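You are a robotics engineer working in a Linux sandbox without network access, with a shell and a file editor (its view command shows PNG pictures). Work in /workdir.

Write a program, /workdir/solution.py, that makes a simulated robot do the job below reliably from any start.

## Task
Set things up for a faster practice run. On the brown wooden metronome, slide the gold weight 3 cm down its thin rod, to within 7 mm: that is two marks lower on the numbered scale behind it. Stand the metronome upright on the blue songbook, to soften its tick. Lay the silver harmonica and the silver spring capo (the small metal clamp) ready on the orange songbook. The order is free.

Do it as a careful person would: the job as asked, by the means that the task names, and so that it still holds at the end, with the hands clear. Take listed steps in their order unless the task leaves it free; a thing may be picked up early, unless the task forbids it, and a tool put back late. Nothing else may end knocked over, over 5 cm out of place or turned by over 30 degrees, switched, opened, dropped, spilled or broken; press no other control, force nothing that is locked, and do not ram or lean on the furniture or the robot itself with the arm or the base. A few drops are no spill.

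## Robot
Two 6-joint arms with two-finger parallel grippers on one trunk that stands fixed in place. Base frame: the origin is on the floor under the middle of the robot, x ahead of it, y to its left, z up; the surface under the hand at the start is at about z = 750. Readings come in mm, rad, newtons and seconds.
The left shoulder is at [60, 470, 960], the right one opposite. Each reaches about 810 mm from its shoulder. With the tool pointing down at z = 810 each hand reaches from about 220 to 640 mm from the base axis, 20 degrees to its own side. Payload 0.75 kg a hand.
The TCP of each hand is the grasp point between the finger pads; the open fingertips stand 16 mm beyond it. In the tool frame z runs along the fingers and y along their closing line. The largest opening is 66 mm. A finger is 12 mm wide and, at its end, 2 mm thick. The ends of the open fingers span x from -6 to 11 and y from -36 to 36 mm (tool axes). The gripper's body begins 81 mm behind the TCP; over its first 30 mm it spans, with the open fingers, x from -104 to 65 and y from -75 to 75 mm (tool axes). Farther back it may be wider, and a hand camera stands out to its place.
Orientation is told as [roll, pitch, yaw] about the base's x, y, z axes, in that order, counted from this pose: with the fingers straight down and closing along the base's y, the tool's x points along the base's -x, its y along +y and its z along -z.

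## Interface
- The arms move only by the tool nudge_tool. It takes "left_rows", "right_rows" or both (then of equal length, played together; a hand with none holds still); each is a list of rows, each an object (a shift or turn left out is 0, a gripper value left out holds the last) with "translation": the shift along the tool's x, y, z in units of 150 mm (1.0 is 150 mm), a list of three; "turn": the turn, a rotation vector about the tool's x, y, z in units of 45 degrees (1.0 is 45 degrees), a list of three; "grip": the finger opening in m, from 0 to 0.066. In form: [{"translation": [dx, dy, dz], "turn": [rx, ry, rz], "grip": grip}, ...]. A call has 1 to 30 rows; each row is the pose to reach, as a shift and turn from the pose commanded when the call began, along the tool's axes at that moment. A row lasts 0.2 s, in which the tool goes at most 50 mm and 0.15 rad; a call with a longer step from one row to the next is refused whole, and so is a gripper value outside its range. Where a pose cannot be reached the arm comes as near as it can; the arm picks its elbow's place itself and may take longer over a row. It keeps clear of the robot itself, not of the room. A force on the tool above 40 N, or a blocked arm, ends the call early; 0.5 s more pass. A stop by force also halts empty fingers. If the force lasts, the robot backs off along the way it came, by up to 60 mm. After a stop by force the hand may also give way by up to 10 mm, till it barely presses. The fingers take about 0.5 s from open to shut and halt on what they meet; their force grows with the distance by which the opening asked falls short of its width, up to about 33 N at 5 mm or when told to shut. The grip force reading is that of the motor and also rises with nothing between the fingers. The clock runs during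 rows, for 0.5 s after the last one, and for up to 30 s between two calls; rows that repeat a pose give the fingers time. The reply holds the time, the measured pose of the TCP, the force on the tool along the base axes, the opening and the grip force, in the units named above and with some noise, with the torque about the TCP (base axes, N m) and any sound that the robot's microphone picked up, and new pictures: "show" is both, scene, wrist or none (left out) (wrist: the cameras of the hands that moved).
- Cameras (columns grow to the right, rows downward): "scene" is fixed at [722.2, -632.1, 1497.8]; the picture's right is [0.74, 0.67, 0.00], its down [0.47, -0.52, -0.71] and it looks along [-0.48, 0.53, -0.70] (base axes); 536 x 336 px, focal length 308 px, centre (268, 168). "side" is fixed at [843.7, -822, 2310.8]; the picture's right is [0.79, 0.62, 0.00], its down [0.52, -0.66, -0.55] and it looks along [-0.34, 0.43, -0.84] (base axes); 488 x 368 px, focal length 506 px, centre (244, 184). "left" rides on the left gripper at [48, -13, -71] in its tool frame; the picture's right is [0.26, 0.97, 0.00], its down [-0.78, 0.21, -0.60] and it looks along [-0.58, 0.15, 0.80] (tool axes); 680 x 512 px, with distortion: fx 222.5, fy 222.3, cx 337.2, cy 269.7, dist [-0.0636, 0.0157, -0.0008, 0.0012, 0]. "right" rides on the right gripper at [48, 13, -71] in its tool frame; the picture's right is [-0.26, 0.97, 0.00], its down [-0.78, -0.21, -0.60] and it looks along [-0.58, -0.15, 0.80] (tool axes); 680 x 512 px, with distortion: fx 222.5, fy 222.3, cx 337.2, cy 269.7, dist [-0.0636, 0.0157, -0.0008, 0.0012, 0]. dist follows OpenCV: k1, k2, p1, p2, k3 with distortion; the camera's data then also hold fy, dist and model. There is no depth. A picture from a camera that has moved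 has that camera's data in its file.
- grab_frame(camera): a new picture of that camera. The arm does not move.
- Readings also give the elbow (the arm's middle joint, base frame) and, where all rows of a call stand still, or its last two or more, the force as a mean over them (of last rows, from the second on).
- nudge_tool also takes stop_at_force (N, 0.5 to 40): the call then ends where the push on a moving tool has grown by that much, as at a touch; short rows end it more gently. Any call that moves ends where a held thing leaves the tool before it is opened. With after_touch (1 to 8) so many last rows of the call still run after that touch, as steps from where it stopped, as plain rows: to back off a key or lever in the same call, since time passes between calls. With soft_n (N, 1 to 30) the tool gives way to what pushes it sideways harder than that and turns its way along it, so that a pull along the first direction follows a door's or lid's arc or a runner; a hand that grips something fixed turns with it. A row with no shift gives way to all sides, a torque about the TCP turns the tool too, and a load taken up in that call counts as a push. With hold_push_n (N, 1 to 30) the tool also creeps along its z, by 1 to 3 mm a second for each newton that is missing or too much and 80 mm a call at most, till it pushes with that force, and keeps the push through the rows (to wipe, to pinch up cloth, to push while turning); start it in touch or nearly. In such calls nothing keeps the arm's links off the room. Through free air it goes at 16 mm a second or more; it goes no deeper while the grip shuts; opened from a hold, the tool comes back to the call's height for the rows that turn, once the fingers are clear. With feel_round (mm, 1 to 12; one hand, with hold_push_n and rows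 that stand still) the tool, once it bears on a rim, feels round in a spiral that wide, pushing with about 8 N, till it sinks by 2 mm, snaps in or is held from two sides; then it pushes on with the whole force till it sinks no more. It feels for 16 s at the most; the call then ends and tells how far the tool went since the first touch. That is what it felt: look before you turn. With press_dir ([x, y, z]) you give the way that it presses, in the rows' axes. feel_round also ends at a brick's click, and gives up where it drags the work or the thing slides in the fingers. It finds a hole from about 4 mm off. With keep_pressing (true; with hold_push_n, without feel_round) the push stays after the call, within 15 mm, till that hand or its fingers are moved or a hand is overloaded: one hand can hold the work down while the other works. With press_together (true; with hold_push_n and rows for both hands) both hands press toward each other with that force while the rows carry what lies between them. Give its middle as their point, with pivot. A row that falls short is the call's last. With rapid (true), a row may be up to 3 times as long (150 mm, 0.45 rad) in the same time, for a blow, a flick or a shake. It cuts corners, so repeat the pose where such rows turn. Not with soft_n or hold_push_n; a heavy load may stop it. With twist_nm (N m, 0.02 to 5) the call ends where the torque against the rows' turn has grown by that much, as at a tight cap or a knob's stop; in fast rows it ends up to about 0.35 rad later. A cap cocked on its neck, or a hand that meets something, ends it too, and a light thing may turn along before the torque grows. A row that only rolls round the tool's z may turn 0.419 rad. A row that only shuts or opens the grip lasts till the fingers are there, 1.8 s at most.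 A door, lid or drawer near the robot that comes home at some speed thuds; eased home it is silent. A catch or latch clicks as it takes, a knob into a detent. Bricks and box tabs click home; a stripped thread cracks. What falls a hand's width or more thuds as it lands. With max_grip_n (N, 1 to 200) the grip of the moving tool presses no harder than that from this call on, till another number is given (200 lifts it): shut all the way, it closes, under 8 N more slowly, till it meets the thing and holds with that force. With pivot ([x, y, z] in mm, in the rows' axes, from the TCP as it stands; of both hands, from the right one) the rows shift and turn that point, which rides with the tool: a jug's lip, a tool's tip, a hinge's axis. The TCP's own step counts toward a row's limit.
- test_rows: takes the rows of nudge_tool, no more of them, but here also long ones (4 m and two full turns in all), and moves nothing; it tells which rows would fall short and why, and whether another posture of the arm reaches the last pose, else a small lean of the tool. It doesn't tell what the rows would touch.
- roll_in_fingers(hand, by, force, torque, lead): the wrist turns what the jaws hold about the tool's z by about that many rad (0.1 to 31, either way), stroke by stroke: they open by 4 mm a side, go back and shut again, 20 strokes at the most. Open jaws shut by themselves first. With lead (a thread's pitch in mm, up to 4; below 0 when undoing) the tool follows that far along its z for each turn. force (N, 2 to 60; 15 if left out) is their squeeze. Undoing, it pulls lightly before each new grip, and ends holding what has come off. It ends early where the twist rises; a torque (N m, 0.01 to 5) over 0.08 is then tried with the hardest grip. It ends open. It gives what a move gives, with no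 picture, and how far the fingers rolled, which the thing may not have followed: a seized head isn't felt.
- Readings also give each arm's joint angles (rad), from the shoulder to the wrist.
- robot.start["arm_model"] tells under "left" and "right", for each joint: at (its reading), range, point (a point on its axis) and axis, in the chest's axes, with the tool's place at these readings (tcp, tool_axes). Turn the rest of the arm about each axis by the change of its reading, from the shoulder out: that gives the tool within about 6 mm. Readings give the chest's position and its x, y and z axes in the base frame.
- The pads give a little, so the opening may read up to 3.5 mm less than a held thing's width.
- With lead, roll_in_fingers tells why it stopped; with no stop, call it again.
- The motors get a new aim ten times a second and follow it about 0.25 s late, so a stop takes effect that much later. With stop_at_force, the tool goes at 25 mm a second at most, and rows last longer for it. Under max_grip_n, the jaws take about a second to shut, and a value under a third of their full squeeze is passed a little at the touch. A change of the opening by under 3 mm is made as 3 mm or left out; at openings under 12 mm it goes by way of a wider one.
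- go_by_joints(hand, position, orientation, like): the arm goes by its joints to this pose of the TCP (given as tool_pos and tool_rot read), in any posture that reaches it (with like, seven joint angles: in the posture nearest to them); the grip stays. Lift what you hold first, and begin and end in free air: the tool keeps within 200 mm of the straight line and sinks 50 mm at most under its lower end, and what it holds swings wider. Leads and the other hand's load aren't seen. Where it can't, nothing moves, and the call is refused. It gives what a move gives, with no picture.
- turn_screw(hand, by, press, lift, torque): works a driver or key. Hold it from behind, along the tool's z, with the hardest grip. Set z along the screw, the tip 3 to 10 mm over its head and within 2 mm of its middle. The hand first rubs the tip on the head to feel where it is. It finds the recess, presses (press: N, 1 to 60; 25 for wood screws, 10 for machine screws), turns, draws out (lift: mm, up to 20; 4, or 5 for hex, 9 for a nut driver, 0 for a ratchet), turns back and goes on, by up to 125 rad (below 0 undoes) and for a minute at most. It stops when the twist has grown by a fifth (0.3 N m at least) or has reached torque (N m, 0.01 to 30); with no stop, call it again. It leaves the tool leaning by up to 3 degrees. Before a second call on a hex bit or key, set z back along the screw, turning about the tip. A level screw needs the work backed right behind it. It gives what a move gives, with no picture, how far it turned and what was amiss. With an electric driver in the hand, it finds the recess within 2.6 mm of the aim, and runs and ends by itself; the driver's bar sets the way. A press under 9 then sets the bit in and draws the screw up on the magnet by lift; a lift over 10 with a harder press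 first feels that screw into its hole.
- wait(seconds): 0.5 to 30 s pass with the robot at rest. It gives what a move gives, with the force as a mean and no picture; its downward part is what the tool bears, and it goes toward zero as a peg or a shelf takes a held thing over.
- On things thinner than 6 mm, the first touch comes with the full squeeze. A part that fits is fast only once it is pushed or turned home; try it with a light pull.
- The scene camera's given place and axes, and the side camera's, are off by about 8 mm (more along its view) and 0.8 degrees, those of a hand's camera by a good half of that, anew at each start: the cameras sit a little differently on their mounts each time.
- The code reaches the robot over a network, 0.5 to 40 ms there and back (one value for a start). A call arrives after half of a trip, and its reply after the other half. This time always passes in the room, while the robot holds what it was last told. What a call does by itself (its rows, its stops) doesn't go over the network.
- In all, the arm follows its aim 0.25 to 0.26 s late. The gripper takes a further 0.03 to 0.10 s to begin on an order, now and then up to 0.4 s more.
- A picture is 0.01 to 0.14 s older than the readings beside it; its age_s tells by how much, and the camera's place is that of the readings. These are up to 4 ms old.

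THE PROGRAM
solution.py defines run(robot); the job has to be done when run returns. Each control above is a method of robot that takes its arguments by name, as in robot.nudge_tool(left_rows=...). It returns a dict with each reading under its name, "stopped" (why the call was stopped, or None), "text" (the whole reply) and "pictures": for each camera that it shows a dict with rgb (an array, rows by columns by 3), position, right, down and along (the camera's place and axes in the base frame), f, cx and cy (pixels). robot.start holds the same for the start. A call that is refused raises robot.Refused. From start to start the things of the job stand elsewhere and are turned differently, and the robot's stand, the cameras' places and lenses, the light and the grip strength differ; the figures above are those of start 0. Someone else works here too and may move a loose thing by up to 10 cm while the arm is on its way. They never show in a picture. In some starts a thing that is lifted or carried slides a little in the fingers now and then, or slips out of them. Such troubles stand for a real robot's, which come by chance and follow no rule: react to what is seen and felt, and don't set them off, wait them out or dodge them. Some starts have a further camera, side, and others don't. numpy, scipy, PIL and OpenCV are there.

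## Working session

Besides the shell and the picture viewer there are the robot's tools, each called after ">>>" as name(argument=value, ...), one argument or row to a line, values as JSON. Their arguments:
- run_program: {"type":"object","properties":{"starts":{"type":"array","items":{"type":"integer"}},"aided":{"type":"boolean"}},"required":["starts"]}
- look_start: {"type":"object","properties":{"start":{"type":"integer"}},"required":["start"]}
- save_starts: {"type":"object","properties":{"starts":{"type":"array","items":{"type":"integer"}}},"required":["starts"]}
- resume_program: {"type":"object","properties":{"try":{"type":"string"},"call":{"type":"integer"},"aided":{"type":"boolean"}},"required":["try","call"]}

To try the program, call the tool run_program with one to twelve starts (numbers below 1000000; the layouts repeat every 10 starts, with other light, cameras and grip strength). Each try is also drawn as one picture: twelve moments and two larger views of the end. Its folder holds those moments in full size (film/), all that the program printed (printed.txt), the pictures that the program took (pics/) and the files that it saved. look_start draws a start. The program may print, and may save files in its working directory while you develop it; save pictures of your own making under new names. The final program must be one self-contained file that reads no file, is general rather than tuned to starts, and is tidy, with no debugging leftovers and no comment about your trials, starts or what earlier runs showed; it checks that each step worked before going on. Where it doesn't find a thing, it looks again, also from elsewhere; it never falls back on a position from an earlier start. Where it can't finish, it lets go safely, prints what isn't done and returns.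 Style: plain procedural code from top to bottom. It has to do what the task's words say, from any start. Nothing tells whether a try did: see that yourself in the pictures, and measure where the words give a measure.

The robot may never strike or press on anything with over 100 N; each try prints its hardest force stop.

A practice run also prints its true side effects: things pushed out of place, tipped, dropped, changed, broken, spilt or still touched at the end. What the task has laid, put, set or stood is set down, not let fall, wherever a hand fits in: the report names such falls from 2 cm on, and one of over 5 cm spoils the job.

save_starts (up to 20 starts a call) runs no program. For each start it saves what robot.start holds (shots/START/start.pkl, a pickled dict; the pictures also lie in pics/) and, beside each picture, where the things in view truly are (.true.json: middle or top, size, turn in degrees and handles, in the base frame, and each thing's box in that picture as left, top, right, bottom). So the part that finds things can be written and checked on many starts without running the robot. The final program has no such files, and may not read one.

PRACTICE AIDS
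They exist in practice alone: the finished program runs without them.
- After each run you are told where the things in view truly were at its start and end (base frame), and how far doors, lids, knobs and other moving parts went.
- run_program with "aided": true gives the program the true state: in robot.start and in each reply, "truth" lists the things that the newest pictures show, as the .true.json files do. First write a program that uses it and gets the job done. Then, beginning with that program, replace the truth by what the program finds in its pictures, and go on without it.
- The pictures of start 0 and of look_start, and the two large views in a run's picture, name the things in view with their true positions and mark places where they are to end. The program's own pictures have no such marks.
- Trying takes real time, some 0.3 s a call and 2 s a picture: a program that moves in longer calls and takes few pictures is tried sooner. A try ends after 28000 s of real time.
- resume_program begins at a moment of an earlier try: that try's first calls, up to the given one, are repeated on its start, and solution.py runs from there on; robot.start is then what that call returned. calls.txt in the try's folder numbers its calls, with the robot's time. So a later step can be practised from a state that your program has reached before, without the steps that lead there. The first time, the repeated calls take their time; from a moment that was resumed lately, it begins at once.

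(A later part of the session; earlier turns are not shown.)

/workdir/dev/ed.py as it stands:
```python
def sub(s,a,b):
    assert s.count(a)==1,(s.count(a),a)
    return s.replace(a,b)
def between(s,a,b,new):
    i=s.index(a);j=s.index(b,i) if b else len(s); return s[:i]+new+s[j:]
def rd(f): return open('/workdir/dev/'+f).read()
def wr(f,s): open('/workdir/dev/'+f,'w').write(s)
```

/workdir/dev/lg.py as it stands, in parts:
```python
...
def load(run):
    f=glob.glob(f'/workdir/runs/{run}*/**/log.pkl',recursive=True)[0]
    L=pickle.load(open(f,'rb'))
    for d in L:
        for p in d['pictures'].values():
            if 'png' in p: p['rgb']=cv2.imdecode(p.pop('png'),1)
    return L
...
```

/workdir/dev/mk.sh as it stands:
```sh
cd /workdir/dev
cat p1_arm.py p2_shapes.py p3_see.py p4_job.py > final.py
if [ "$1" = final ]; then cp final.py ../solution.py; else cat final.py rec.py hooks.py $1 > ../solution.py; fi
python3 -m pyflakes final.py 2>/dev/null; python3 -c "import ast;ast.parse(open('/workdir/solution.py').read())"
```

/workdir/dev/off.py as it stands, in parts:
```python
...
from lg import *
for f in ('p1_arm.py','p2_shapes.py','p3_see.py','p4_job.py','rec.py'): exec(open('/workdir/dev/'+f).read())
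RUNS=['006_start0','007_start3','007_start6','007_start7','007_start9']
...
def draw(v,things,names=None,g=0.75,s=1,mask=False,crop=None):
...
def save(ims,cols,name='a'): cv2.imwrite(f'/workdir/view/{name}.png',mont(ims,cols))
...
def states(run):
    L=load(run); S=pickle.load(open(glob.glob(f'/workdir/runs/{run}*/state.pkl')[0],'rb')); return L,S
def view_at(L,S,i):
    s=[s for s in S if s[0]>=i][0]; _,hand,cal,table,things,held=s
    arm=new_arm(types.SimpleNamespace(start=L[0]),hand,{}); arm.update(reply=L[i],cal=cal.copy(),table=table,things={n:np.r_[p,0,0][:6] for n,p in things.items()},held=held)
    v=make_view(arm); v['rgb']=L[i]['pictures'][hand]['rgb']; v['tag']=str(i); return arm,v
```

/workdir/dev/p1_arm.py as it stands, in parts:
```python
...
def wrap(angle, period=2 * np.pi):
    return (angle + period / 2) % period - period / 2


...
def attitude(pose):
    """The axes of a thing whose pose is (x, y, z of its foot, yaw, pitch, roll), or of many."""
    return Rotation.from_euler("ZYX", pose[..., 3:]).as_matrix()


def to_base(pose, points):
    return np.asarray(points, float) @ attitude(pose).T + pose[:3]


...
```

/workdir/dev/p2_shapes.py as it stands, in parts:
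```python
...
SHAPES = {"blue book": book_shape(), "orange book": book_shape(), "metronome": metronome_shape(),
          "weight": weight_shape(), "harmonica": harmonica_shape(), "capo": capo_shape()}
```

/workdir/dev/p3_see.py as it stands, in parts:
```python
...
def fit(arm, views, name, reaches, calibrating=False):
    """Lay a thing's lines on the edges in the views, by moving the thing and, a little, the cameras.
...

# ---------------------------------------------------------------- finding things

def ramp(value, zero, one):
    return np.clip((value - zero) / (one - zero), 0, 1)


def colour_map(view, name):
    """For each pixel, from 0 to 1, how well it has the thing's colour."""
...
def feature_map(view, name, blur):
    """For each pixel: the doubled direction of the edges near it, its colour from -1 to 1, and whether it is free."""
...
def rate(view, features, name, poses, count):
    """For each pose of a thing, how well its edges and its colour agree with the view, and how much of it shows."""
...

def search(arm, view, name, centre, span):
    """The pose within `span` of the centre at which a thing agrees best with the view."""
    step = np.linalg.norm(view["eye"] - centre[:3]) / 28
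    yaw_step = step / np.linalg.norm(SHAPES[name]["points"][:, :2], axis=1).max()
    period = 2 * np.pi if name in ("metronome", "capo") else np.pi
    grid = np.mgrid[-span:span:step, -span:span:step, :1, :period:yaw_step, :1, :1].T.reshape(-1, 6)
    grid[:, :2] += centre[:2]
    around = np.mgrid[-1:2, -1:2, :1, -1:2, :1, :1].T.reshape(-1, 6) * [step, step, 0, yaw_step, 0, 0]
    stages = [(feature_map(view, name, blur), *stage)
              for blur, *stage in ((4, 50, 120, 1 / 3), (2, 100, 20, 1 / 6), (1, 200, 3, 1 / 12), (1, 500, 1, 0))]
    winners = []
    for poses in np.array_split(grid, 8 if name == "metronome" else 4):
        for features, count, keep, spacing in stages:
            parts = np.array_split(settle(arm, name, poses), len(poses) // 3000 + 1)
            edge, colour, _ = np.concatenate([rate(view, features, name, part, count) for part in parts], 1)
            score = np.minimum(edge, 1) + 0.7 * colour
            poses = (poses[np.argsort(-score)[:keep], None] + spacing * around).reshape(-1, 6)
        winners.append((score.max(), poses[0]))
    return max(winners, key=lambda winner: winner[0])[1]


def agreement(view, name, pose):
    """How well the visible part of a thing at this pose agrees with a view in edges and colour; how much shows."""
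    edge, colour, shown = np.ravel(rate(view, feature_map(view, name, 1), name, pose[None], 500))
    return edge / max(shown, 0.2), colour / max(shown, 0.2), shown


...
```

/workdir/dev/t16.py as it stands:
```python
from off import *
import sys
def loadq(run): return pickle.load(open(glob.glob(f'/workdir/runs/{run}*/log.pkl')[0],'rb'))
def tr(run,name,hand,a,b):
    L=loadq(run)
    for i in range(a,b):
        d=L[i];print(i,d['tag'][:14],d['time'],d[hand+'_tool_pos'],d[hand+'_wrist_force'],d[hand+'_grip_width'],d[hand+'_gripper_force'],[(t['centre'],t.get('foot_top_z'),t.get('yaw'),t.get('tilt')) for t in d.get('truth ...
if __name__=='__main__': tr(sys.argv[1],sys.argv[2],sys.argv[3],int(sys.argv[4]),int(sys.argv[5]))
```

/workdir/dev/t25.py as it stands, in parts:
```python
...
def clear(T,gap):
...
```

>>> run_program(
  starts=[685,3141,5922,6533,5894,7936,2387,4628],
  aided=true,
)

```text
start 685: the program ran to its end; ended at 413 s after 202 calls; force stops 0; side effects: none; picture: runs/014_start685/film.png
truly, at the start (base frame, mm): harmonica middle [448.0, -348.0, 760.0], turned -160.0 degrees; songbook middle [390.0, -76.0, 756.0], turned -105.0 degrees; metronome weight middle [477.0, 408.0, 893.0], slid to -0.0 (shut -45.0, open 15.0); metronome middle [506.0, 409.0, 861.0], turned -88.0 degrees; songbook middle [406.0, 114.0, 756.0], turned 90.0 degrees; ukulele capo middle [417.0, -249.0, 755.0], turned 37.0 degrees; metronome winding key middle [517.0, 339.0, 800.0], turned to 0.0 degrees (shut 0.0, open 2880.0); metronome pendulum middle [477.0, 408.0, 779.0], turned to -0.0 degrees (shut -32.0, open 32.0); capo lever middle [435.0, -228.0, 755.0], turned to 0.0 degrees (shut 0.0, open -24.0); spruce ukulele a string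 middle [673.0, -47.0, 816.0], slid to 0.0 (shut 0.0, open 3.0); spruce ukulele e string middle [684.0, -47.0, 816.0], slid to 0.0 (shut 0.0, open 3.0); spruce ukulele c string middle [695.0, -47.0, 816.0], slid to 0.0 (shut 0.0, open 3.0); spruce ukulele g string middle [706.0, -47.0, 816.0], slid to 0.0 (shut 0.0, open 3.0); spruce ukulele middle [690.0, -39.0, 787.0], turned 180.0 degrees; spruce ukulele a string tuning peg middle [648.0, -277.0, 774.0], turned to 0.0 degrees (shut 0.0, open 360.0); instrument cleaner spray middle [700.0, 580.0, 862.0], turned -78.0 degrees
truly, at the end (base frame, mm): harmonica middle [436.0, -87.0, 772.0], turned -105.0 degrees; songbook middle [396.0, -77.0, 756.0], turned -105.0 degrees; metronome weight middle [377.0, 113.0, 860.0], slid to -45.0 (shut -45.0, open 15.0); metronome middle [406.0, 113.0, 873.0], turned -89.0 degrees; songbook middle [406.0, 114.0, 756.0], turned 90.0 degrees; ukulele capo middle [348.0, -83.0, 767.0], turned 74.0 degrees; metronome pendulum middle [377.0, 113.0, 791.0], turned to -0.2 degrees (shut -32.0, open 32.0)
truly, parts that move: metronome weight slides from -45 (shut) to 15 (open) mm: -0 at the start, -45 to -0 on the way, -45 at the end; metronome winding key turns from 0 (shut) to 2880 (open) degrees: 0 at the start, 0 to 0 on the way, 0 at the end; metronome pendulum turns from -32 (shut) to 32 (open) degrees: -0 at the start, -1.3 to 1 on the way, -0.2 at the end; capo lever turns from 0 (shut) to -24 (open) degrees: 0 at the start, 0 to 0 on the way, 0 at the end; spruce ukulele a string slides from 0 (shut) to 3 (open) mm: 0 at the start, 0 to 0 on the way, 0 at the end; spruce ukulele e string slides from 0 (shut) to 3 (open) mm: 0 at the start, 0 to 0 on the way, 0 at the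 end; spruce ukulele c string slides from 0 (shut) to 3 (open) mm: 0 at the start, 0 to 0 on the way, 0 at the end; spruce ukulele g string slides from 0 (shut) to 3 (open) mm: 0 at the start, 0 to 0 on the way, 0 at the end
Done.

start 3141: the program ran to its end; ended at 350 s after 168 calls; force stops 0; side effects: none; picture: runs/014_start3141/film.png
truly, at the start (base frame, mm): harmonica middle [471.0, -329.0, 760.0], turned 64.0 degrees; songbook middle [403.0, -155.0, 756.0], turned 94.0 degrees; metronome weight middle [357.0, 247.0, 893.0], slid to -0.0 (shut -45.0, open 15.0); metronome middle [386.0, 251.0, 861.0], turned -81.0 degrees; songbook middle [450.0, 80.0, 756.0], turned -90.0 degrees; ukulele capo middle [353.0, -376.0, 755.0], turned -65.0 degrees; metronome winding key middle [405.0, 184.0, 800.0], turned to 0.0 degrees (shut 0.0, open 2880.0); metronome pendulum middle [357.0, 247.0, 779.0], turned to -0.0 degrees (shut -32.0, open 32.0); capo lever middle [370.0, -398.0, 755.0], turned to 0.0 degrees (shut 0.0, open -24.0); spruce ukulele a string middle [673.0, -97.0, 816.0], slid to 0.0 (shut 0.0, open 3.0); spruce ukulele e string middle [684.0, -97.0, 816.0], slid to 0.0 (shut 0.0, open 3.0); spruce ukulele c string middle [695.0, -97.0, 816.0], slid to 0.0 (shut 0.0, open 3.0); spruce ukulele g string middle [706.0, -97.0, 816.0], slid to 0.0 (shut 0.0, open 3.0); spruce ukulele a string tuning peg middle [648.0, -327.0, 774.0], turned to 0.0 degrees (shut 0.0, open 360.0); spruce ukulele middle [690.0, -89.0, 787.0], turned 180.0 degrees
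truly, at the end (base frame, mm): harmonica middle [443.0, -154.0, 772.0], turned 94.0 degrees; songbook middle [403.0, -156.0, 756.0], turned 94.0 degrees; metronome weight middle [423.0, 81.0, 875.0], slid to -29.8 (shut -45.0, open 15.0); metronome middle [452.0, 81.0, 873.0], turned -90.0 degrees; songbook middle [450.0, 80.0, 756.0], turned -90.0 degrees; ukulele capo middle [364.0, -143.0, 767.0], turned -85.0 degrees; capo lever middle [373.0, -170.0, 767.0], turned to 0.0 degrees (shut 0.0, open -24.0)
truly, parts that move: metronome weight slides from -45 (shut) to 15 (open) mm: -0 at the start, -29.8 to 0.2 on the way, -29.8 at the end; metronome winding key turns from 0 (shut) to 2880 (open) degrees: 0 at the start, 0 to 0 on the way, 0 at the end; metronome pendulum turns from -32 (shut) to 32 (open) degrees: -0 at the start, -1.1 to 0.7 on the way, -0.3 at the end; capo lever turns from 0 (shut) to -24 (open) degrees: 0 at the start, 0 to 0 on the way, 0 at the end; spruce ukulele a string slides from 0 (shut) to 3 (open) mm: 0 at the start, 0 to 0 on the way, 0 at the end; spruce ukulele e string slides from 0 (shut) to 3 (open) mm: 0 at the start, 0 to 0 on the way, 0 at the end; spruce ukulele c string slides from 0 (shut) to 3 (open) mm: 0 at the start, 0 to 0 on the way, 0 at the end; spruce ukulele g string slides from 0 (shut) to 3 (open) mm: 0 at the start, 0 to 0 on the way, 0 at the end
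Done.

start 5922: the program ran to its end; ended at 969 s after 468 calls; force stops 0; side effects: none; picture: runs/014_start5922/film.png
truly, at the start (base frame, mm): harmonica middle [543.0, -265.0, 760.0], turned -127.0 degrees; songbook middle [455.0, -120.0, 756.0], turned 87.0 degrees; metronome weight middle [486.0, 396.0, 893.0], slid to -0.0 (shut -45.0, open 15.0); metronome middle [457.0, 391.0, 861.0], turned 99.0 degrees; songbook middle [502.0, 129.0, 756.0], turned 101.0 degrees; ukulele capo middle [384.0, -279.0, 755.0], turned 101.0 degrees; metronome pendulum middle [486.0, 396.0, 779.0], turned to -0.0 degrees (shut -32.0, open 32.0); capo lever middle [372.0, -253.0, 755.0], turned to 0.0 degrees (shut 0.0, open -24.0); metronome winding key middle [438.0, 459.0, 800.0], turned to 0.0 degrees (shut 0.0, open 2880.0); instrument cleaner spray trigger middle [744.0, 560.0, 930.0], turned to -0.0 degrees (shut 0.0, open 20.0); spruce ukulele a string middle [723.0, -97.0, 816.0], slid to 0.0 (shut 0.0, open 3.0); instrument cleaner spray middle [750.0, 530.0, 862.0], turned -78.0 degrees; spruce ukulele e string middle [734.0, -97.0, 816.0], slid to 0.0 (shut 0.0, open 3.0); spruce ukulele c string middle [745.0, -97.0, 816.0], slid to 0.0 (shut 0.0, open 3.0)
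truly, at the end (base frame, mm): harmonica middle [496.0, -122.0, 772.0], turned -93.0 degrees; songbook middle [454.0, -120.0, 756.0], turned 87.0 degrees; metronome weight middle [496.0, 157.0, 873.0], slid to -31.8 (shut -45.0, open 15.0); metronome middle [502.0, 129.0, 873.0], turned -169.0 degrees; songbook middle [502.0, 129.0, 756.0], turned 101.0 degrees; ukulele capo middle [413.0, -129.0, 767.0], turned 87.0 degrees
truly, parts that move: metronome weight slides from -45 (shut) to 15 (open) mm: -0 at the start, -31.8 to -0 on the way, -31.8 at the end; metronome pendulum turns from -32 (shut) to 32 (open) degrees: -0 at the start, -1.6 to 1.1 on the way, 0.6 at the end; capo lever turns from 0 (shut) to -24 (open) degrees: 0 at the start, 0 to 0 on the way, 0 at the end; metronome winding key turns from 0 (shut) to 2880 (open) degrees: 0 at the start, 0 to 0 on the way, 0 at the end; instrument cleaner spray trigger turns from 0 (shut) to 20 (open) degrees: -0 at the start, -0 to -0 on the way, -0 at the end; spruce ukulele a string slides from 0 (shut) to 3 (open) mm: 0 at the start, 0 to 0 on the way, 0 at the end; spruce ukulele e string slides from 0 (shut) to 3 (open) mm: 0 at the start, 0 to 0 on the way, 0 at the end; spruce ukulele c string slides from 0 (shut) to 3 (open) mm: 0 at the start, 0 to 0 on the way, 0 at the end
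Done.

start 6533: the program ran to its end; ended at 508 s after 250 calls; force stops 0; side effects: none; picture: runs/014_start6533/film.png
truly, at the start (base frame, mm): harmonica middle [395.0, -390.0, 760.0], turned 94.0 degrees; songbook middle [356.0, -142.0, 756.0], turned -99.0 degrees; metronome weight middle [358.0, 307.0, 893.0], slid to -0.0 (shut -45.0, open 15.0); metronome middle [330.0, 299.0, 861.0], turned 106.0 degrees; songbook middle [384.0, 42.0, 756.0], turned -91.0 degrees; ukulele capo middle [304.0, -424.0, 755.0], turned 54.0 degrees; metronome pendulum middle [358.0, 307.0, 779.0], turned to -0.0 degrees (shut -32.0, open 32.0); metronome winding key middle [303.0, 364.0, 800.0], turned to 0.0 degrees (shut 0.0, open 2880.0); capo lever middle [314.0, -398.0, 755.0], turned to 0.0 degrees (shut 0.0, open -24.0); spruce ukulele a string middle [623.0, -147.0, 816.0], slid to 0.0 (shut 0.0, open 3.0); spruce ukulele e string middle [634.0, -147.0, 816.0], slid to 0.0 (shut 0.0, open 3.0); spruce ukulele middle [640.0, -139.0, 787.0], turned 180.0 degrees; spruce ukulele c string middle [645.0, -147.0, 816.0], slid to 0.0 (shut 0.0, open 3.0)
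truly, at the end (base frame, mm): harmonica middle [392.0, -149.0, 772.0], turned 80.0 degrees; songbook middle [352.0, -141.0, 756.0], turned -99.0 degrees; metronome weight middle [387.0, 75.0, 875.0], slid to -29.8 (shut -45.0, open 15.0); metronome middle [386.0, 45.0, 873.0], turned 178.0 degrees; songbook middle [384.0, 42.0, 756.0], turned -91.0 degrees; ukulele capo middle [318.0, -119.0, 767.0], turned -100.0 degrees; spruce ukulele a string tuning peg middle [598.0, -377.0, 774.0], turned to 0.0 degrees (shut 0.0, open 360.0); spruce ukulele e string tuning peg middle [598.0, -411.0, 765.0], turned to 0.0 degrees (shut 0.0, open 360.0); instrument cleaner spray middle [650.0, 480.0, 862.0], turned -78.0 degrees; capo lever middle [319.0, -147.0, 767.0], turned to 0.0 degrees (shut 0.0, open -24.0)
truly, parts that move: metronome weight slides from -45 (shut) to 15 (open) mm: -0 at the start, -32.4 to -0 on the way, -29.8 at the end; metronome pendulum turns from -32 (shut) to 32 (open) degrees: -0 at the start, -1.7 to 0.9 on the way, -0.1 at the end; metronome winding key turns from 0 (shut) to 2880 (open) degrees: 0 at the start, 0 to 0 on the way, 0 at the end; capo lever turns from 0 (shut) to -24 (open) degrees: 0 at the start, 0 to 0 on the way, 0 at the end; spruce ukulele a string slides from 0 (shut) to 3 (open) mm: 0 at the start, 0 to 0 on the way, 0 at the end; spruce ukulele e string slides from 0 (shut) to 3 (open) mm: 0 at the start, 0 to 0 on the way, 0 at the end; spruce ukulele c string slides from 0 (shut) to 3 (open) mm: 0 at the start, 0 to 0 on the way, 0 at the end; spruce ukulele g string slides from 0 (shut) to 3 (open) mm: 0 at the start, 0 to 0 on the way, 0 at the end
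Done.

start 5894: the program ran to its end; ended at 391 s after 182 calls; force stops 0; side effects: none; picture: runs/014_start5894/film.png
truly, at the start (base frame, mm): harmonica middle [450.0, -316.0, 760.0], turned 41.0 degrees; songbook middle [404.0, -139.0, 756.0], turned 91.0 degrees; metronome weight middle [334.0, 259.0, 893.0], slid to -0.0 (shut -45.0, open 15.0); metronome middle [363.0, 262.0, 861.0], turned -85.0 degrees; songbook middle [331.0, 77.0, 756.0], turned 87.0 degrees; ukulele capo middle [307.0, -337.0, 755.0], turned -150.0 degrees; metronome winding key middle [377.0, 193.0, 800.0], turned to 0.0 degrees (shut 0.0, open 2880.0); metronome pendulum middle [334.0, 259.0, 779.0], turned to -0.0 degrees (shut -32.0, open 32.0); spruce ukulele middle [640.0, -89.0, 787.0], turned 180.0 degrees; capo lever middle [287.0, -356.0, 755.0], turned to 0.0 degrees (shut 0.0, open -24.0); spruce ukulele a string middle [623.0, -97.0, 816.0], slid to 0.0 (shut 0.0, open 3.0); spruce ukulele e string middle [634.0, -97.0, 816.0], slid to 0.0 (shut 0.0, open 3.0); spruce ukulele c string middle [645.0, -97.0, 816.0], slid to 0.0 (shut 0.0, open 3.0); spruce ukulele g string middle [656.0, -97.0, 816.0], slid to 0.0 (shut 0.0, open 3.0)
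truly, at the end (base frame, mm): harmonica middle [439.0, -138.0, 772.0], turned 91.0 degrees; songbook middle [399.0, -139.0, 756.0], turned 91.0 degrees; metronome weight middle [301.0, 75.0, 874.0], slid to -30.9 (shut -45.0, open 15.0); metronome middle [330.0, 74.0, 873.0], turned -92.0 degrees; songbook middle [331.0, 77.0, 756.0], turned 87.0 degrees; ukulele capo middle [362.0, -127.0, 767.0], turned -91.0 degrees; capo lever middle [368.0, -155.0, 767.0], turned to 0.0 degrees (shut 0.0, open -24.0); instrument cleaner spray middle [650.0, 530.0, 862.0], turned -78.0 degrees; spruce ukulele e string tuning peg middle [598.0, -361.0, 765.0], turned to 0.0 degrees (shut 0.0, open 360.0); spruce ukulele a string tuning peg middle [598.0, -327.0, 774.0], turned to 0.0 degrees (shut 0.0, open 360.0)
truly, parts that move: metronome weight slides from -45 (shut) to 15 (open) mm: -0 at the start, -30.9 to -0 on the way, -30.9 at the end; metronome winding key turns from 0 (shut) to 2880 (open) degrees: 0 at the start, 0 to 0 on the way, 0 at the end; metronome pendulum turns from -32 (shut) to 32 (open) degrees: -0 at the start, -0.2 to 0.6 on the way, -0.2 at the end; capo lever turns from 0 (shut) to -24 (open) degrees: 0 at the start, 0 to 0 on the way, 0 at the end; spruce ukulele a string slides from 0 (shut) to 3 (open) mm: 0 at the start, 0 to 0 on the way, 0 at the end; spruce ukulele e string slides from 0 (shut) to 3 (open) mm: 0 at the start, 0 to 0 on the way, 0 at the end; spruce ukulele c string slides from 0 (shut) to 3 (open) mm: 0 at the start, 0 to 0 on the way, 0 at the end; spruce ukulele g string slides from 0 (shut) to 3 (open) mm: 0 at the start, 0 to 0 on the way, 0 at the end
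Done.

start 7936: the program ran to its end; ended at 357 s after 173 calls; force stops 0; side effects: none; picture: runs/014_start7936/film.png
truly, at the start (base frame, mm): harmonica middle [474.0, -321.0, 760.0], turned -60.0 degrees; songbook middle [355.0, -156.0, 756.0], turned -95.0 degrees; metronome weight middle [446.0, 277.0, 893.0], slid to -0.0 (shut -45.0, open 15.0); metronome middle [475.0, 277.0, 861.0], turned -90.0 degrees; songbook middle [411.0, 63.0, 756.0], turned 98.0 degrees; ukulele capo middle [336.0, -420.0, 755.0], turned 39.0 degrees; metronome winding key middle [483.0, 207.0, 800.0], turned to 0.0 degrees (shut 0.0, open 2880.0); metronome pendulum middle [446.0, 277.0, 779.0], turned to -0.0 degrees (shut -32.0, open 32.0); spruce ukulele a string middle [623.0, -147.0, 816.0], slid to 0.0 (shut 0.0, open 3.0); spruce ukulele e string middle [634.0, -147.0, 816.0], slid to 0.0 (shut 0.0, open 3.0); capo lever middle [353.0, -398.0, 755.0], turned to 0.0 degrees (shut 0.0, open -24.0); spruce ukulele c string middle [645.0, -147.0, 816.0], slid to 0.0 (shut 0.0, open 3.0); spruce ukulele g string middle [656.0, -147.0, 816.0], slid to 0.0 (shut 0.0, open 3.0); spruce ukulele middle [640.0, -139.0, 787.0], turned 180.0 degrees
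truly, at the end (base frame, mm): harmonica middle [314.0, -153.0, 772.0], turned -95.0 degrees; songbook middle [355.0, -156.0, 756.0], turned -95.0 degrees; metronome weight middle [384.0, 58.0, 874.0], slid to -31.0 (shut -45.0, open 15.0); metronome middle [413.0, 62.0, 873.0], turned -82.0 degrees; songbook middle [411.0, 63.0, 756.0], turned 98.0 degrees; ukulele capo middle [390.0, -177.0, 767.0], turned 83.0 degrees; spruce ukulele a string tuning peg middle [598.0, -377.0, 774.0], turned to 0.0 degrees (shut 0.0, open 360.0); spruce ukulele e string tuning peg middle [598.0, -411.0, 765.0], turned to 0.0 degrees (shut 0.0, open 360.0); instrument cleaner spray middle [650.0, 480.0, 862.0], turned -78.0 degrees; capo lever middle [387.0, -149.0, 767.0], turned to 0.0 degrees (shut 0.0, open -24.0)
truly, parts that move: metronome weight slides from -45 (shut) to 15 (open) mm: -0 at the start, -31 to -0 on the way, -31 at the end; metronome winding key turns from 0 (shut) to 2880 (open) degrees: 0 at the start, 0 to 0 on the way, 0 at the end; metronome pendulum turns from -32 (shut) to 32 (open) degrees: -0 at the start, -1.4 to 0.5 on the way, -0 at the end; spruce ukulele a string slides from 0 (shut) to 3 (open) mm: 0 at the start, 0 to 0 on the way, 0 at the end; spruce ukulele e string slides from 0 (shut) to 3 (open) mm: 0 at the start, 0 to 0 on the way, 0 at the end; capo lever turns from 0 (shut) to -24 (open) degrees: 0 at the start, 0 to 0 on the way, 0 at the end; spruce ukulele c string slides from 0 (shut) to 3 (open) mm: 0 at the start, 0 to 0 on the way, 0 at the end; spruce ukulele g string slides from 0 (shut) to 3 (open) mm: 0 at the start, 0 to 0 on the way, 0 at the end
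Done.

start 2387: the program ran to its end; ended at 383 s after 187 calls; force stops 0; side effects: none; picture: runs/014_start2387/film.png
truly, at the start (base frame, mm): harmonica middle [364.0, -372.0, 760.0], turned 38.0 degrees; songbook middle [440.0, -120.0, 756.0], turned -90.0 degrees; metronome weight middle [426.0, 314.0, 893.0], slid to -0.0 (shut -45.0, open 15.0); metronome middle [451.0, 300.0, 861.0], turned -121.0 degrees; songbook middle [397.0, 87.0, 756.0], turned 115.0 degrees; ukulele capo middle [346.0, -270.0, 755.0], turned -80.0 degrees; metronome winding key middle [423.0, 235.0, 800.0], turned to 0.0 degrees (shut 0.0, open 2880.0); capo lever middle [357.0, -296.0, 755.0], turned to 0.0 degrees (shut 0.0, open -24.0); spruce ukulele a string middle [673.0, -97.0, 816.0], slid to 0.0 (shut 0.0, open 3.0); spruce ukulele e string middle [684.0, -97.0, 816.0], slid to 0.0 (shut 0.0, open 3.0); spruce ukulele c string middle [695.0, -97.0, 816.0], slid to 0.0 (shut 0.0, open 3.0); spruce ukulele g string middle [706.0, -97.0, 816.0], slid to 0.0 (shut 0.0, open 3.0); spruce ukulele middle [690.0, -89.0, 787.0], turned 180.0 degrees
truly, at the end (base frame, mm): harmonica middle [477.0, -119.0, 772.0], turned 90.0 degrees; songbook middle [437.0, -121.0, 756.0], turned -90.0 degrees; metronome weight middle [370.0, 75.0, 874.0], slid to -30.8 (shut -45.0, open 15.0); metronome middle [397.0, 87.0, 873.0], turned -64.0 degrees; songbook middle [397.0, 87.0, 756.0], turned 115.0 degrees; ukulele capo middle [402.0, -103.0, 767.0], turned -93.0 degrees; instrument cleaner spray trigger middle [694.0, 560.0, 930.0], turned to -0.0 degrees (shut 0.0, open 20.0); capo lever middle [407.0, -131.0, 767.0], turned to 0.0 degrees (shut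 0.0, open -24.0)
truly, parts that move: metronome weight slides from -45 (shut) to 15 (open) mm: -0 at the start, -30.8 to -0 on the way, -30.8 at the end; metronome winding key turns from 0 (shut) to 2880 (open) degrees: 0 at the start, 0 to 0 on the way, 0 at the end; capo lever turns from 0 (shut) to -24 (open) degrees: 0 at the start, 0 to 0 on the way, 0 at the end; spruce ukulele a string slides from 0 (shut) to 3 (open) mm: 0 at the start, 0 to 0 on the way, 0 at the end; spruce ukulele e string slides from 0 (shut) to 3 (open) mm: 0 at the start, 0 to 0 on the way, 0 at the end; spruce ukulele c string slides from 0 (shut) to 3 (open) mm: 0 at the start, 0 to 0 on the way, 0 at the end; spruce ukulele g string slides from 0 (shut) to 3 (open) mm: 0 at the start, 0 to 0 on the way, 0 at the end; instrument cleaner spray trigger turns from 0 (shut) to 20 (open) degrees: -0 at the start, -0 to -0 on the way, -0 at the end
Done.

start 4628: the program ran to its end; ended at 363 s after 175 calls; force stops 0; side effects: none; picture: runs/014_start4628/film.png
truly, at the start (base frame, mm): harmonica middle [445.0, -248.0, 760.0], turned 112.0 degrees; songbook middle [351.0, -100.0, 756.0], turned 88.0 degrees; metronome weight middle [326.0, 367.0, 893.0], slid to -0.0 (shut -45.0, open 15.0); metronome middle [355.0, 366.0, 861.0], turned -91.0 degrees; songbook middle [352.0, 108.0, 756.0], turned -80.0 degrees; ukulele capo middle [321.0, -281.0, 755.0], turned -78.0 degrees; metronome winding key middle [362.0, 296.0, 800.0], turned to 0.0 degrees (shut 0.0, open 2880.0); metronome pendulum middle [326.0, 367.0, 779.0], turned to -0.0 degrees (shut -32.0, open 32.0); spruce ukulele a string middle [623.0, -47.0, 816.0], slid to 0.0 (shut 0.0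, open 3.0); spruce ukulele e string middle [634.0, -47.0, 816.0], slid to 0.0 (shut 0.0, open 3.0); capo lever middle [334.0, -307.0, 755.0], turned to 0.0 degrees (shut 0.0, open -24.0); spruce ukulele c string middle [645.0, -47.0, 816.0], slid to 0.0 (shut 0.0, open 3.0); spruce ukulele g string middle [656.0, -47.0, 816.0], slid to 0.0 (shut 0.0, open 3.0); spruce ukulele middle [640.0, -39.0, 787.0], turned 180.0 degrees; spruce ukulele a string tuning peg middle [598.0, -277.0, 774.0], turned to 0.0 degrees (shut 0.0, open 360.0)
truly, at the end (base frame, mm): harmonica middle [392.0, -101.0, 772.0], turned 87.0 degrees; songbook middle [351.0, -100.0, 756.0], turned 88.0 degrees; metronome weight middle [324.0, 103.0, 875.0], slid to -29.3 (shut -45.0, open 15.0); metronome middle [353.0, 108.0, 873.0], turned -79.0 degrees; songbook middle [352.0, 108.0, 756.0], turned -80.0 degrees; ukulele capo middle [314.0, -81.0, 767.0], turned -97.0 degrees; metronome pendulum middle [324.0, 103.0, 791.0], turned to -0.2 degrees (shut -32.0, open 32.0); spruce ukulele e string tuning peg middle [598.0, -311.0, 765.0], turned to 0.0 degrees (shut 0.0, open 360.0); instrument cleaner spray middle [650.0, 580.0, 862.0], turned -78.0 degrees; spruce ukulele a string tuning peg middle [598.0, -277.0, 774.0], turned to 0.0 degrees (shut 0.0, open 360.0)
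truly, parts that move: metronome weight slides from -45 (shut) to 15 (open) mm: -0 at the start, -29.3 to -0 on the way, -29.3 at the end; metronome winding key turns from 0 (shut) to 2880 (open) degrees: 0 at the start, 0 to 0 on the way, 0 at the end; metronome pendulum turns from -32 (shut) to 32 (open) degrees: -0 at the start, -2.3 to 0.7 on the way, -0.2 at the end; spruce ukulele a string slides from 0 (shut) to 3 (open) mm: 0 at the start, 0 to 0 on the way, 0 at the end; spruce ukulele e string slides from 0 (shut) to 3 (open) mm: 0 at the start, 0 to 0 on the way, 0 at the end; capo lever turns from 0 (shut) to -24 (open) degrees: 0 at the start, 0 to 0 on the way, 0 at the end; spruce ukulele c string slides from 0 (shut) to 3 (open) mm: 0 at the start, 0 to 0 on the way, 0 at the end; spruce ukulele g string slides from 0 (shut) to 3 (open) mm: 0 at the start, 0 to 0 on the way, 0 at the end
Done.
```

```bash
cd /workdir/dev; sh mk.sh final; md5sum ../solution.py; python3 an.py 014; python3 mg.py 014 | grep -v rejected
```

```text
0b83b354447569f89192723622901455  ../solution.py
014_start685 203 Done. | cap h29..35 end-2 tilt1 F12 ; har h23..32 end0 tilt1 F19 ; met h0..36 end0 tilt1 F15 | grips 25.5/20 27.2/21 48.8/21 48.2/20 17.8/12 Fz [10, 5, 6, 0] minedge 0.62 | STOP132slip
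014_start2387 188 Done. | cap h29..34 end-2 tilt1 F9 ; har h33..37 end0 tilt1 F8 ; met h27..35 end0 tilt1 F12 | grips 25.5/24 27.3/24 48.1/23 17.7/11 Fz [7, 7, 1] minedge 0.56 | 54:take harmo 61:track harmo(0.06,-0.05,1.00)
014_start3141 169 Done. | cap h29..34 end-2 tilt1 F15 ; har h26..32 end0 tilt1 F13 ; met h32..37 end0 tilt1 F6 | grips 26.4/22 27.3/22 49.2/22 18.0/10 Fz [13, 5, 9] minedge 0.59 |
014_start4628 176 Done. | cap h31..32 end-2 tilt1 F8 ; har h34..39 end0 tilt1 F5 ; met h31..35 end0 tilt1 F3 | grips 26.2/32 26.9/32 49.0/33 17.9/9 Fz [7, 8, 5] minedge 0.7 |
014_start5894 183 Done. | cap h27..33 end-2 tilt1 F14 ; har h32..38 end0 tilt1 F10 ; met h32..39 end0 tilt1 F11 | grips 26.2/33 26.9/32 49.7/33 17.8/9 Fz [15, 7, 6] minedge 0.67 |
014_start5922 469 Done. | cap h28..36 end-2 tilt1 F10 ; har h30..37 end0 tilt2 F8 ; met h0..41 end0 tilt7 F9 | grips 26.4/30 27.0/29 49.8/29 48.9/29 47.4/30 18.0/11 Fz [10, 5, 1, 3, 3] minedge 0.4 | 162:take metro 164:track metro(0.37,0.44,1.00) 171:take metro 174:track metro(0.13,0.72,0.78) 182:take metro 187:track metro(0.39,0.63,1.00) 194:take metro 197:track metro(0.27,0.51,1.00) 205:take metro 207:track metro(0.17,0.52,1.00) 209:glide  214:take metro 217:track metro(0.28,0.88,0.56) 225:take metro 227:track metro(0.34,0.48,1.00) 235:take metro 238:track metro(0.17,0.57,0.78) 250:take metro 256:track metro(0.39,0.60,1.00) 263:take metro 266:track metro(0.26,0.44,1.00) 274:take metro 276:track metro(0.35,0.43,1.00) 283:take metro 286:track metro(0.19,0.52,0.79) 294:take metro 298:track metro(0.38,0.48,1.00) 305:take metro 308:track metro(0.26,0.47,1.00) 316:take metro 318:track metro(0.38,0.31,1.00) 320:glide  325:take metro 328:track metro(0.37,0.90,0.55) 336:take metro 338:track metro(0.36,0.42,1.00) 345:take metro 348:track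 metro(0.22,0.76,0.76) 360:take metro 362:track metro(0.39,0.52,1.00) 369:take metro 372:track metro(0.25,0.54,1.00) 380:take metro 385:track metro(0.32,0.36,1.00) 392:take metro 395:track metro(0.15,0.50,0.79) STOP135slip
014_start6533 251 Done. | har h32..34 end0 tilt0 F9 ; cap h28..31 end-2 tilt1 F13 ; met h28..34 end0 tilt1 F6 | grips 27.2/32 25.3/33 25.1/32 48.7/32 18.1/10 17.9/9 Fz [8, 6, 14, 6] minedge 0.6 | 33:take capo 37:track capo(-0.00,-0.06,0.91) 89:glide  STOP90 slip
014_start7936 174 Done. | cap h25..31 end-2 tilt1 F16 ; har h34..37 end0 tilt1 F13 ; met h28..33 end0 tilt2 F7 | grips 25.0/32 27.2/33 49.1/33 17.8/9 Fz [5, 7, 8] minedge 0.74 |
orange book 43 lowest [(1.93, 1.0, '14_start4628', 80), (1.93, 1.0, '14_start6533', 73), (1.94, 0.93, '14_start7936', 7)] med 1.98 
capo 35 lowest [(1.77, 1.0, '14_start5922', 57), (1.77, 1.0, '14_start5922', 86), (1.79, 1.0, '14_start2387', 52)] med 1.87 
harmonica 35 lowest [(1.72, 1.0, '14_start6533', 77), (1.74, 1.0, '14_start6533', 99), (1.74, 1.0, '14_start6533', 129)] med 1.92 
blue book 59 lowest [(1.35, 1.0, '14_start4628', 139), (1.37, 1.0, '14_start4628', 165), (1.38, 1.0, '14_start7936', 139)] med 1.95 
metronome 51 lowest [(1.28, 1.0, '14_start5922', 305), (1.29, 1.0, '14_start5922', 162), (1.3, 1.0, '14_start5894', 174)] med 1.38 
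('capo', 'ok') 28 [(0.85, '14_start6533', 108), (0.9, '14_start5922', 41), (0.9, '14_start6533', 106)]
('harmonica', 'ok') 25 [(0.69, '14_start5894', 70), (0.69, '14_start6533', 58), (0.71, '14_start5922', 70)]
('harmonica', 'None') 1 [(0.06, '14_start2387', 62)]
('metronome', 'ok') 81 [(0.4, '14_start5922', 383), (0.41, '14_start5922', 410), (0.42, '14_start5922', 297)]
('metronome', 'None') 22 [(0.39, '14_start5922', 188), (0.39, '14_start5922', 257), (0.39, '14_start5922', 363)]
('capo', 'None') 1 [(-0.0, '14_start6533', 38)]
[(17, 1.07, 0.49, 'True', '14_start3141'), (18, 1.07, 0.76, 'True', '14_start5894'), (18, 1.07, 0.68, 'True', '14_start7936')] [(17, 1.07, 0.49, 'True', '14_start3141'), (18, 1.08, 0.51, 'True', '14_start2387'), (17, 1.1, 0.63, 'True', '14_start2387')] [17, 18]
```

```bash
cd /workdir/dev; python3 - <<'E'
import pickle
for run,a,b in (('014_start685',124,150),('014_start5922',126,165)):
    L=pickle.load(open(f'/workdir/runs/{run}/log.pkl','rb')); last=None; print(run)
    for i in range(a,b):
        d=L[i]; T={t['name']:t for t in d.get('truth',[])}
        m=T.get('metronome'); w=T.get('metronome weight')
        s=(m and (m['centre'],m['foot_top_z'][0],m['yaw'],m['tilt']),w and w['centre'][2])
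        if s!=last or d['stopped']: print(i,d['tag'][:9],d['time'],[round(x) for x in d['left_tool_pos']],d['left_grip_width'],s,(d['stopped'] or '')[:30],d.get('sound',''))
        last=s
E
grep "find_weight\|slide_weight" /workdir/runs/014_start685/dev.txt /workdir/runs/014_start5922/dev.txt -h
```

```text
014_start685
124 take metr 274.0 [506, 409, 938] 66.0 (([506.0, 409.0, 861.0], 750.0, -88.0, 0), 893.0)  
129 move_held 280.3 [510, 408, 952] 48.8 (([504.0, 408.0, 881.0], 769.0, -88.0, 1), 913.0)  
130 move_held 281.4 [509, 409, 969] 48.8 (([504.0, 409.0, 897.0], 786.0, -88.0, 0), 929.0)  
131 move_held 282.1 [507, 408, 968] 48.8 (([503.0, 408.0, 896.0], 785.0, -88.0, 0), 928.0)  
132 move_held 284.4 [479, 350, 989] 0.0 (([486.0, 351.0, 861.0], 750.0, -85.0, 0), 880.0) stopped in row 6 (left hand):  
014_start5922
126 take metr 269.0 [463, 392, 937] 66.0 (([457.0, 391.0, 861.0], 750.0, 99.0, 0), 893.0)  
131 take metr 274.6 [463, 394, 928] 49.8 (([457.0, 392.0, 861.0], 750.0, 99.0, 0), 893.0)  
132 move_held 276.3 [465, 395, 950] 49.8 (([457.0, 394.0, 883.0], 771.0, 100.0, 1), 914.0)  
133 move_held 277.4 [466, 394, 962] 49.8 (([459.0, 391.0, 895.0], 784.0, 100.0, 0), 927.0)  
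134 move_held 279.2 [469, 350, 970] 49.8 (([465.0, 347.0, 903.0], 791.0, 116.0, 1), 936.0)  
135 move_held 281.4 [473, 301, 965] 0.0 (([490.0, 320.0, 861.0], 750.0, 123.0, 0), 884.0) stopped in row 6 (left hand):  
153 move_held 314.4 [492, 321, 953] 48.9 (([490.0, 321.0, 884.0], 771.0, 123.0, 1), 906.0)  
154 move_held 315.4 [492, 321, 962] 48.9 (([491.0, 320.0, 893.0], 782.0, 123.0, 0), 916.0)  
155 move_held 317.1 [493, 279, 969] 50.1 (([502.0, 286.0, 867.0], 750.0, 140.0, 7), 886.0)  
[166] slide_weight  -> (97.50,True) 
 [168] find_weight  -> [ -0.5 -29.  130. ] 
  [173] find_weight  -> [ -0.5 -29.  130. ] 
  [178] find_weight  -> [ -0.5 -29.  130. ] 
  [181] find_weight  -> [ -1. -29. 130.] 
 [187] find_weight  -> [ -0.5 -29.   97. ] 
[246] slide_weight  -> (None,False) 
[356] slide_weight  -> (None,False) 
[432] slide_weight  -> (112.50,True) 
 [435] find_weight  -> [  0.  -29.  133.5] 
  [440] find_weight  -> [  0.5 -29.  132.5] 
  [444] find_weight  -> [  0.5 -29.  132.5] 
  [447] find_weight  -> [  0.  -29.  133.5] 
 [453] find_weight  -> [  0.5 -29.  110. ] 
```

```bash
cd /workdir/dev; python3 t16.py 014_start5922 metronome left 153 162 | cut -c1-210; grep "find metro\|track metro\|find blue" /workdir/runs/014_start5922/dev.txt | sed -n '12,24p;100,130p' | cut -c1-110| head -34; python3 - <<'E'
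from off import *
L,S=states('014_start5922')
ims=[]
for i in (162,165,175,188,198,208):
    arm,v=view_at(L,S,i); ims.append(draw(v,arm['things'],['metronome','blue book'],s=1.5,crop=430)); print(i,[(t['centre'],t['yaw'],t['tilt']) for t in L[i]['truth'] if t['name']=='metronome'])
save(ims,3)
E
```

```text
153 move_held metr 314.4 [491.9, 321.3, 952.7] [-1.4, 0.2, -14.6] 48.9 29.4 [([490.0, 321.0, 884.0], [771.0, 996.0], 123.0, 1)]  
154 move_held metr 315.4 [491.8, 320.9, 962.2] [14.3, -4.2, -7.2] 48.9 30.0 [([491.0, 320.0, 893.0], [782.0, 1004.0], 123.0, 0)]  
155 move_held metr 317.1 [493.4, 278.8, 969.2] [-11.3, 5.0, -4.2] 50.1 0.0 [([502.0, 286.0, 867.0], [750.0, 984.0], 140.0, 7)]  
156 carry metronom 318.4 [493.3, 276.5, 969.7] [-11.3, 3.8, -3.3] 66.0 0.1 [([502.0, 286.0, 867.0], [750.0, 984.0], 140.0, 7)]  
157 carry metronom 320.2 [493.1, 274.3, 1036.4] [-16.4, 7.1, -8.8] 66.0 0.1 [([502.0, 286.0, 867.0], [750.0, 984.0], 140.0, 7)]  
158 find blue book 324.7 [488.9, 154.8, 1033.3] [-14.6, 12.3, -5.9] 30.0 0.2 [([502.0, 286.0, 867.0], [750.0, 984.0], 140.0, 7)]  
159 find blue book 325.8 [487.5, 141.3, 1032.2] [-19.6, 17.2, -9.2] 30.0 0.0 [([502.0, 286.0, 867.0], [750.0, 984.0], 140.0, 7)]  
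160 find blue book 326.6 [487.5, 141.2, 1032.3] [-17.8, 16.2, -8.3] 30.0 0.1 [([502.0, 286.0, 867.0], [750.0, 984.0], 140.0, 7)]  
161 find metronome 329.4 [497.1, 290.4, 1056.1] [21.8, -10.7, 8.2] 30.0 0.1 [([502.0, 286.0, 867.0], [750.0, 984.0], 140.0, 7)]  
 [157] find blue book -> True [498.8 121.  750.4] 100.0
 [160] find metronome -> True [497.5 263.9 756.6] 136.9 tilt [3.7 2.8]
   [164] track metronome -> None [497.5 263.9 756.6] 136.9 tilt [3.7 2.8]
 [167] find blue book -> True [499.2 120.9 750.4] 100.1
 [169] find metronome -> True [499.  260.3 756.7] 133.8 tilt [4.3 3. ]
   [174] track metronome -> None [499.  260.3 756.7] 133.8 tilt [4.3 3. ]
 [177] find blue book -> True [498.9 121.  750.4] 100.1
 [180] find metronome -> True [499.5 261.9 756.6] 134.2 tilt [4.  2.7]
   [184] track metronome -> ok [492.  266.4 756.6] 139.9 tilt [1.  4.9]
   [187] track metronome -> None [492.  266.4 756.6] 139.9 tilt [1.  4.9]
 [190] find blue book -> True [498.8 120.7 750.4] 100.0
 [192] find metronome -> True [496.4 265.  756.5] 138.9 tilt [3.3 2.9]
   [197] track metronome -> None [496.4 265.  756.5] 138.9 tilt [3.3 2.9]
162 [([502.0, 286.0, 867.0], 140.0, 7)]
165 [([502.0, 286.0, 867.0], 140.0, 7)]
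175 [([502.0, 286.0, 867.0], 140.0, 7)]
188 [([502.0, 286.0, 867.0], 140.0, 7)]
198 [([502.0, 286.0, 867.0], 140.0, 7)]
208 [([502.0, 286.0, 867.0], 140.0, 7)]
```

View /workdir/view/a.png

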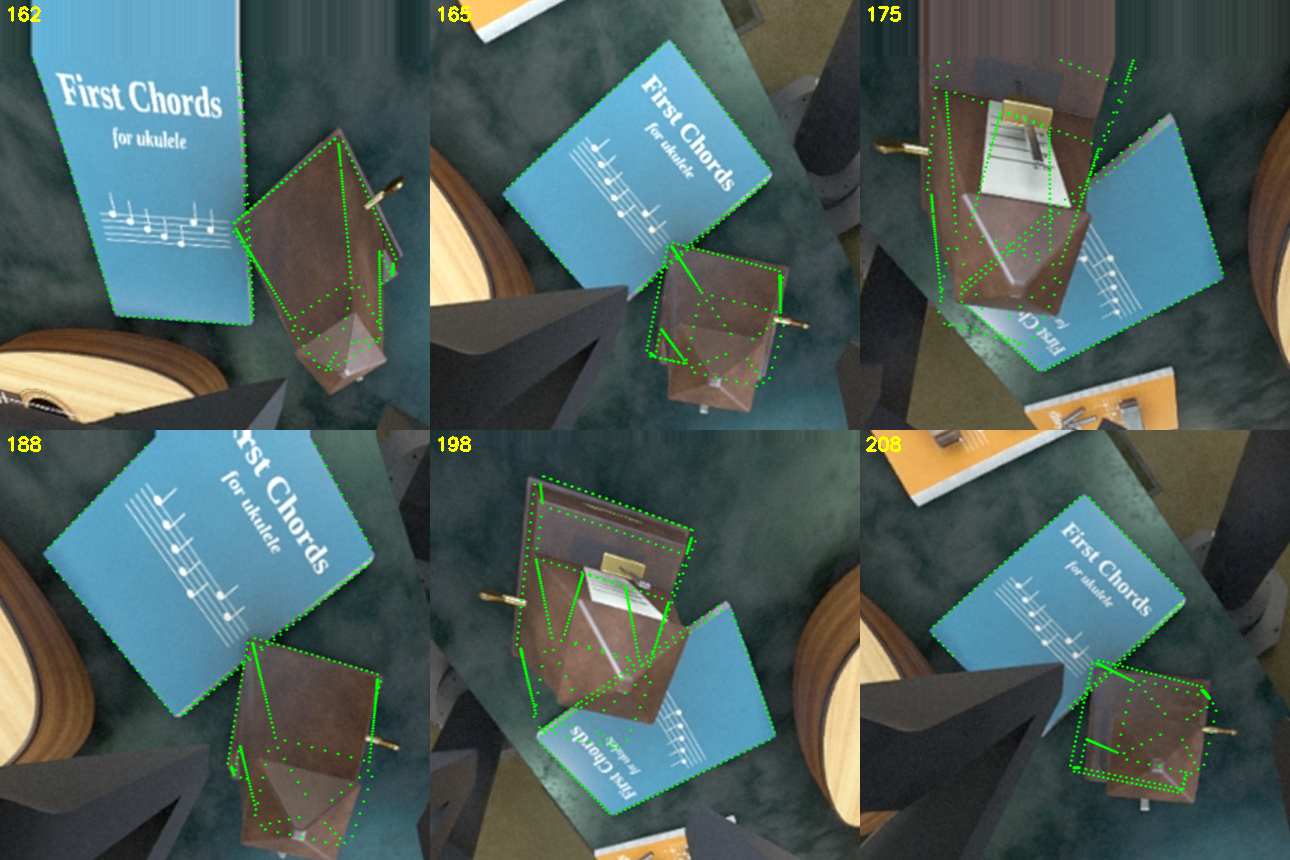

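```bash
cd /workdir/dev; mkdir -p v2; cp p1_arm.py p2_shapes.py p3_see.py p4_job.py v2/; python3 - <<'E'
from ed import *
s=rd('p3_see.py')
s=between(s,'def search(','def agreement(','''def prop_up(arm, name, poses):
    """Keep the poses' leans and set their lowest points on the table."""
    poses[:, 2] = arm["table"] - (attitude(poses)[:, 2] @ SHAPES[name]["points"].T).min(1)
    return poses


def narrow_down(arm, view, name, features, poses, steps, lay):
    """The best pose near any of these and its score: the better ones are varied by ever finer steps."""
    around = np.stack(np.meshgrid(*[[-step, 0, step] if step else [0] for step in steps]), -1).reshape(-1, 6)
    for blur, count, keep, spacing in SEARCH_STAGES:
        parts = np.array_split(lay(arm, name, poses), len(poses) // 3000 + 1)
        edge, colour, _ = np.concatenate([rate(view, features[blur], name, part, count) for part in parts], 1)
        score = np.minimum(edge, 1) + 0.7 * colour
        poses = (poses[np.argsort(-score)[:keep // len(around) + 1], None] + spacing * around).reshape(-1, 6)
    return score.max(), poses[0]


def search(arm, view, name, centre, span):
    """The pose within `span` of the centre at which a thing agrees best with the view."""
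    step = np.linalg.norm(view["eye"] - centre[:3]) / 28
    yaw_step = step / np.linalg.norm(SHAPES[name]["points"][:, :2], axis=1).max()
    period = 2 * np.pi if name in ("metronome", "capo") else np.pi
    features = {blur: feature_map(view, name, blur) for blur in (4, 2, 1)}
    steps = np.array([step, step, 0, yaw_step, 0, 0])
    grid = np.mgrid[-span:span:step, -span:span:step, :1, :period:yaw_step, :1, :1].T.reshape(-1, 6)
    grid[:, :2] += centre[:2]
    winners = [narrow_down(arm, view, name, features, sector, steps, settle)
               for sector in np.array_split(grid, 8 if name == "metronome" else 4)]
    score, pose = max(winners, key=lambda winner: winner[0])
    if name == "metronome":
        # With a corner on a book's edge it may have rocked to any side.
        steps[4:] = 0.06
        grid = np.r_[pose[:4], 0, 0] + np.mgrid[-2:3, -2:3, :1, -1:2, -2:3, -2:3].T.reshape(-1, 6) * steps
        leaning_score, leaning = narrow_down(arm, view, name, features, grid, steps, prop_up)
        if leaning_score > score + 0.08:
            return leaning
    return pose


''')
s=sub(s,'''# ---------------------------------------------------------------- finding things

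''','''# ---------------------------------------------------------------- finding things

# Stages of a search: the picture's blur, how many points of a thing are rated, how many poses go on, their spacing.
SEARCH_STAGES = ((4, 50, 3230, 1 / 3), (2, 100, 530, 1 / 6), (1, 200, 80, 1 / 12), (1, 500, 0, 0))


''')
wr('p3_see.py',s)
E
cat > t27.py <<'E'
from off import *
import sys,re
_nd=narrow_down; RES=[]
def narrow_down(*a):
    r=_nd(*a); RES.append(r); return r
for pat in sys.argv[1:]:
  for p in sorted(glob.glob('/workdir/runs/%s*'%pat)):
    run=p.split('/')[-1]; L,S=states(run); n=0;o=[]
    for i,d in enumerate(L):
        if d['tag']=='find metronome' and 'left' in d['pictures']:
            t=[t for t in d['truth'] if t['name']=='metronome']
            if not t: continue
            t=t[0]; n+=1
            if n>7 and n%5: continue
            arm,v=view_at(L,S,i); RES.clear(); t0=time.time()
            pose=search(arm,v,'metronome',np.r_[t['centre'][0]+17,t['centre'][1]-13,750],80); dt=time.time()-t0
            a=agreement(v,'metronome',pose)
            if a[2]<.8: continue
            arm['things']['metronome']=pose; fit(arm,[v],'metronome',(3,2)); pose=arm['things']['metronome']
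            c=to_base(pose,[0,0,111]); s0=max(r[0] for r in RES[:8])
            o.append('%d T%d/%.0f d%+.2f e%.0f y%.0f'%(i,t['tilt'],np.degrees(np.hypot(*pose[4:])),RES[-1][0]-s0,np.linalg.norm(c[:2]-t['centre'][:2]),np.degrees(wrap(pose[3]-np.radians(t['yaw'])))))
    print(run[1:],'%.1fs'%dt,' | '.join(o),flush=True)
E
(timeout 550 python3 t27.py 014_start5922 011 > o1.txt 2>&1 &  timeout 550 python3 t27.py 012 014_start685 > o2.txt 2>&1; wait); cat o1.txt o2.txt
```

```text
Traceback (most recent call last):
  File "/workdir/dev/t27.py", line 20, in <module>
    c=to_base(pose,[0,0,111]); s0=max(r[0] for r in RES[:8])
                                  ~~~^^^^^^^^^^^^^^^^^^^^^^^
ValueError: max() iterable argument is empty
Traceback (most recent call last):
  File "/workdir/dev/t27.py", line 20, in <module>
    c=to_base(pose,[0,0,111]); s0=max(r[0] for r in RES[:8])
                                  ~~~^^^^^^^^^^^^^^^^^^^^^^^
ValueError: max() iterable argument is empty
```

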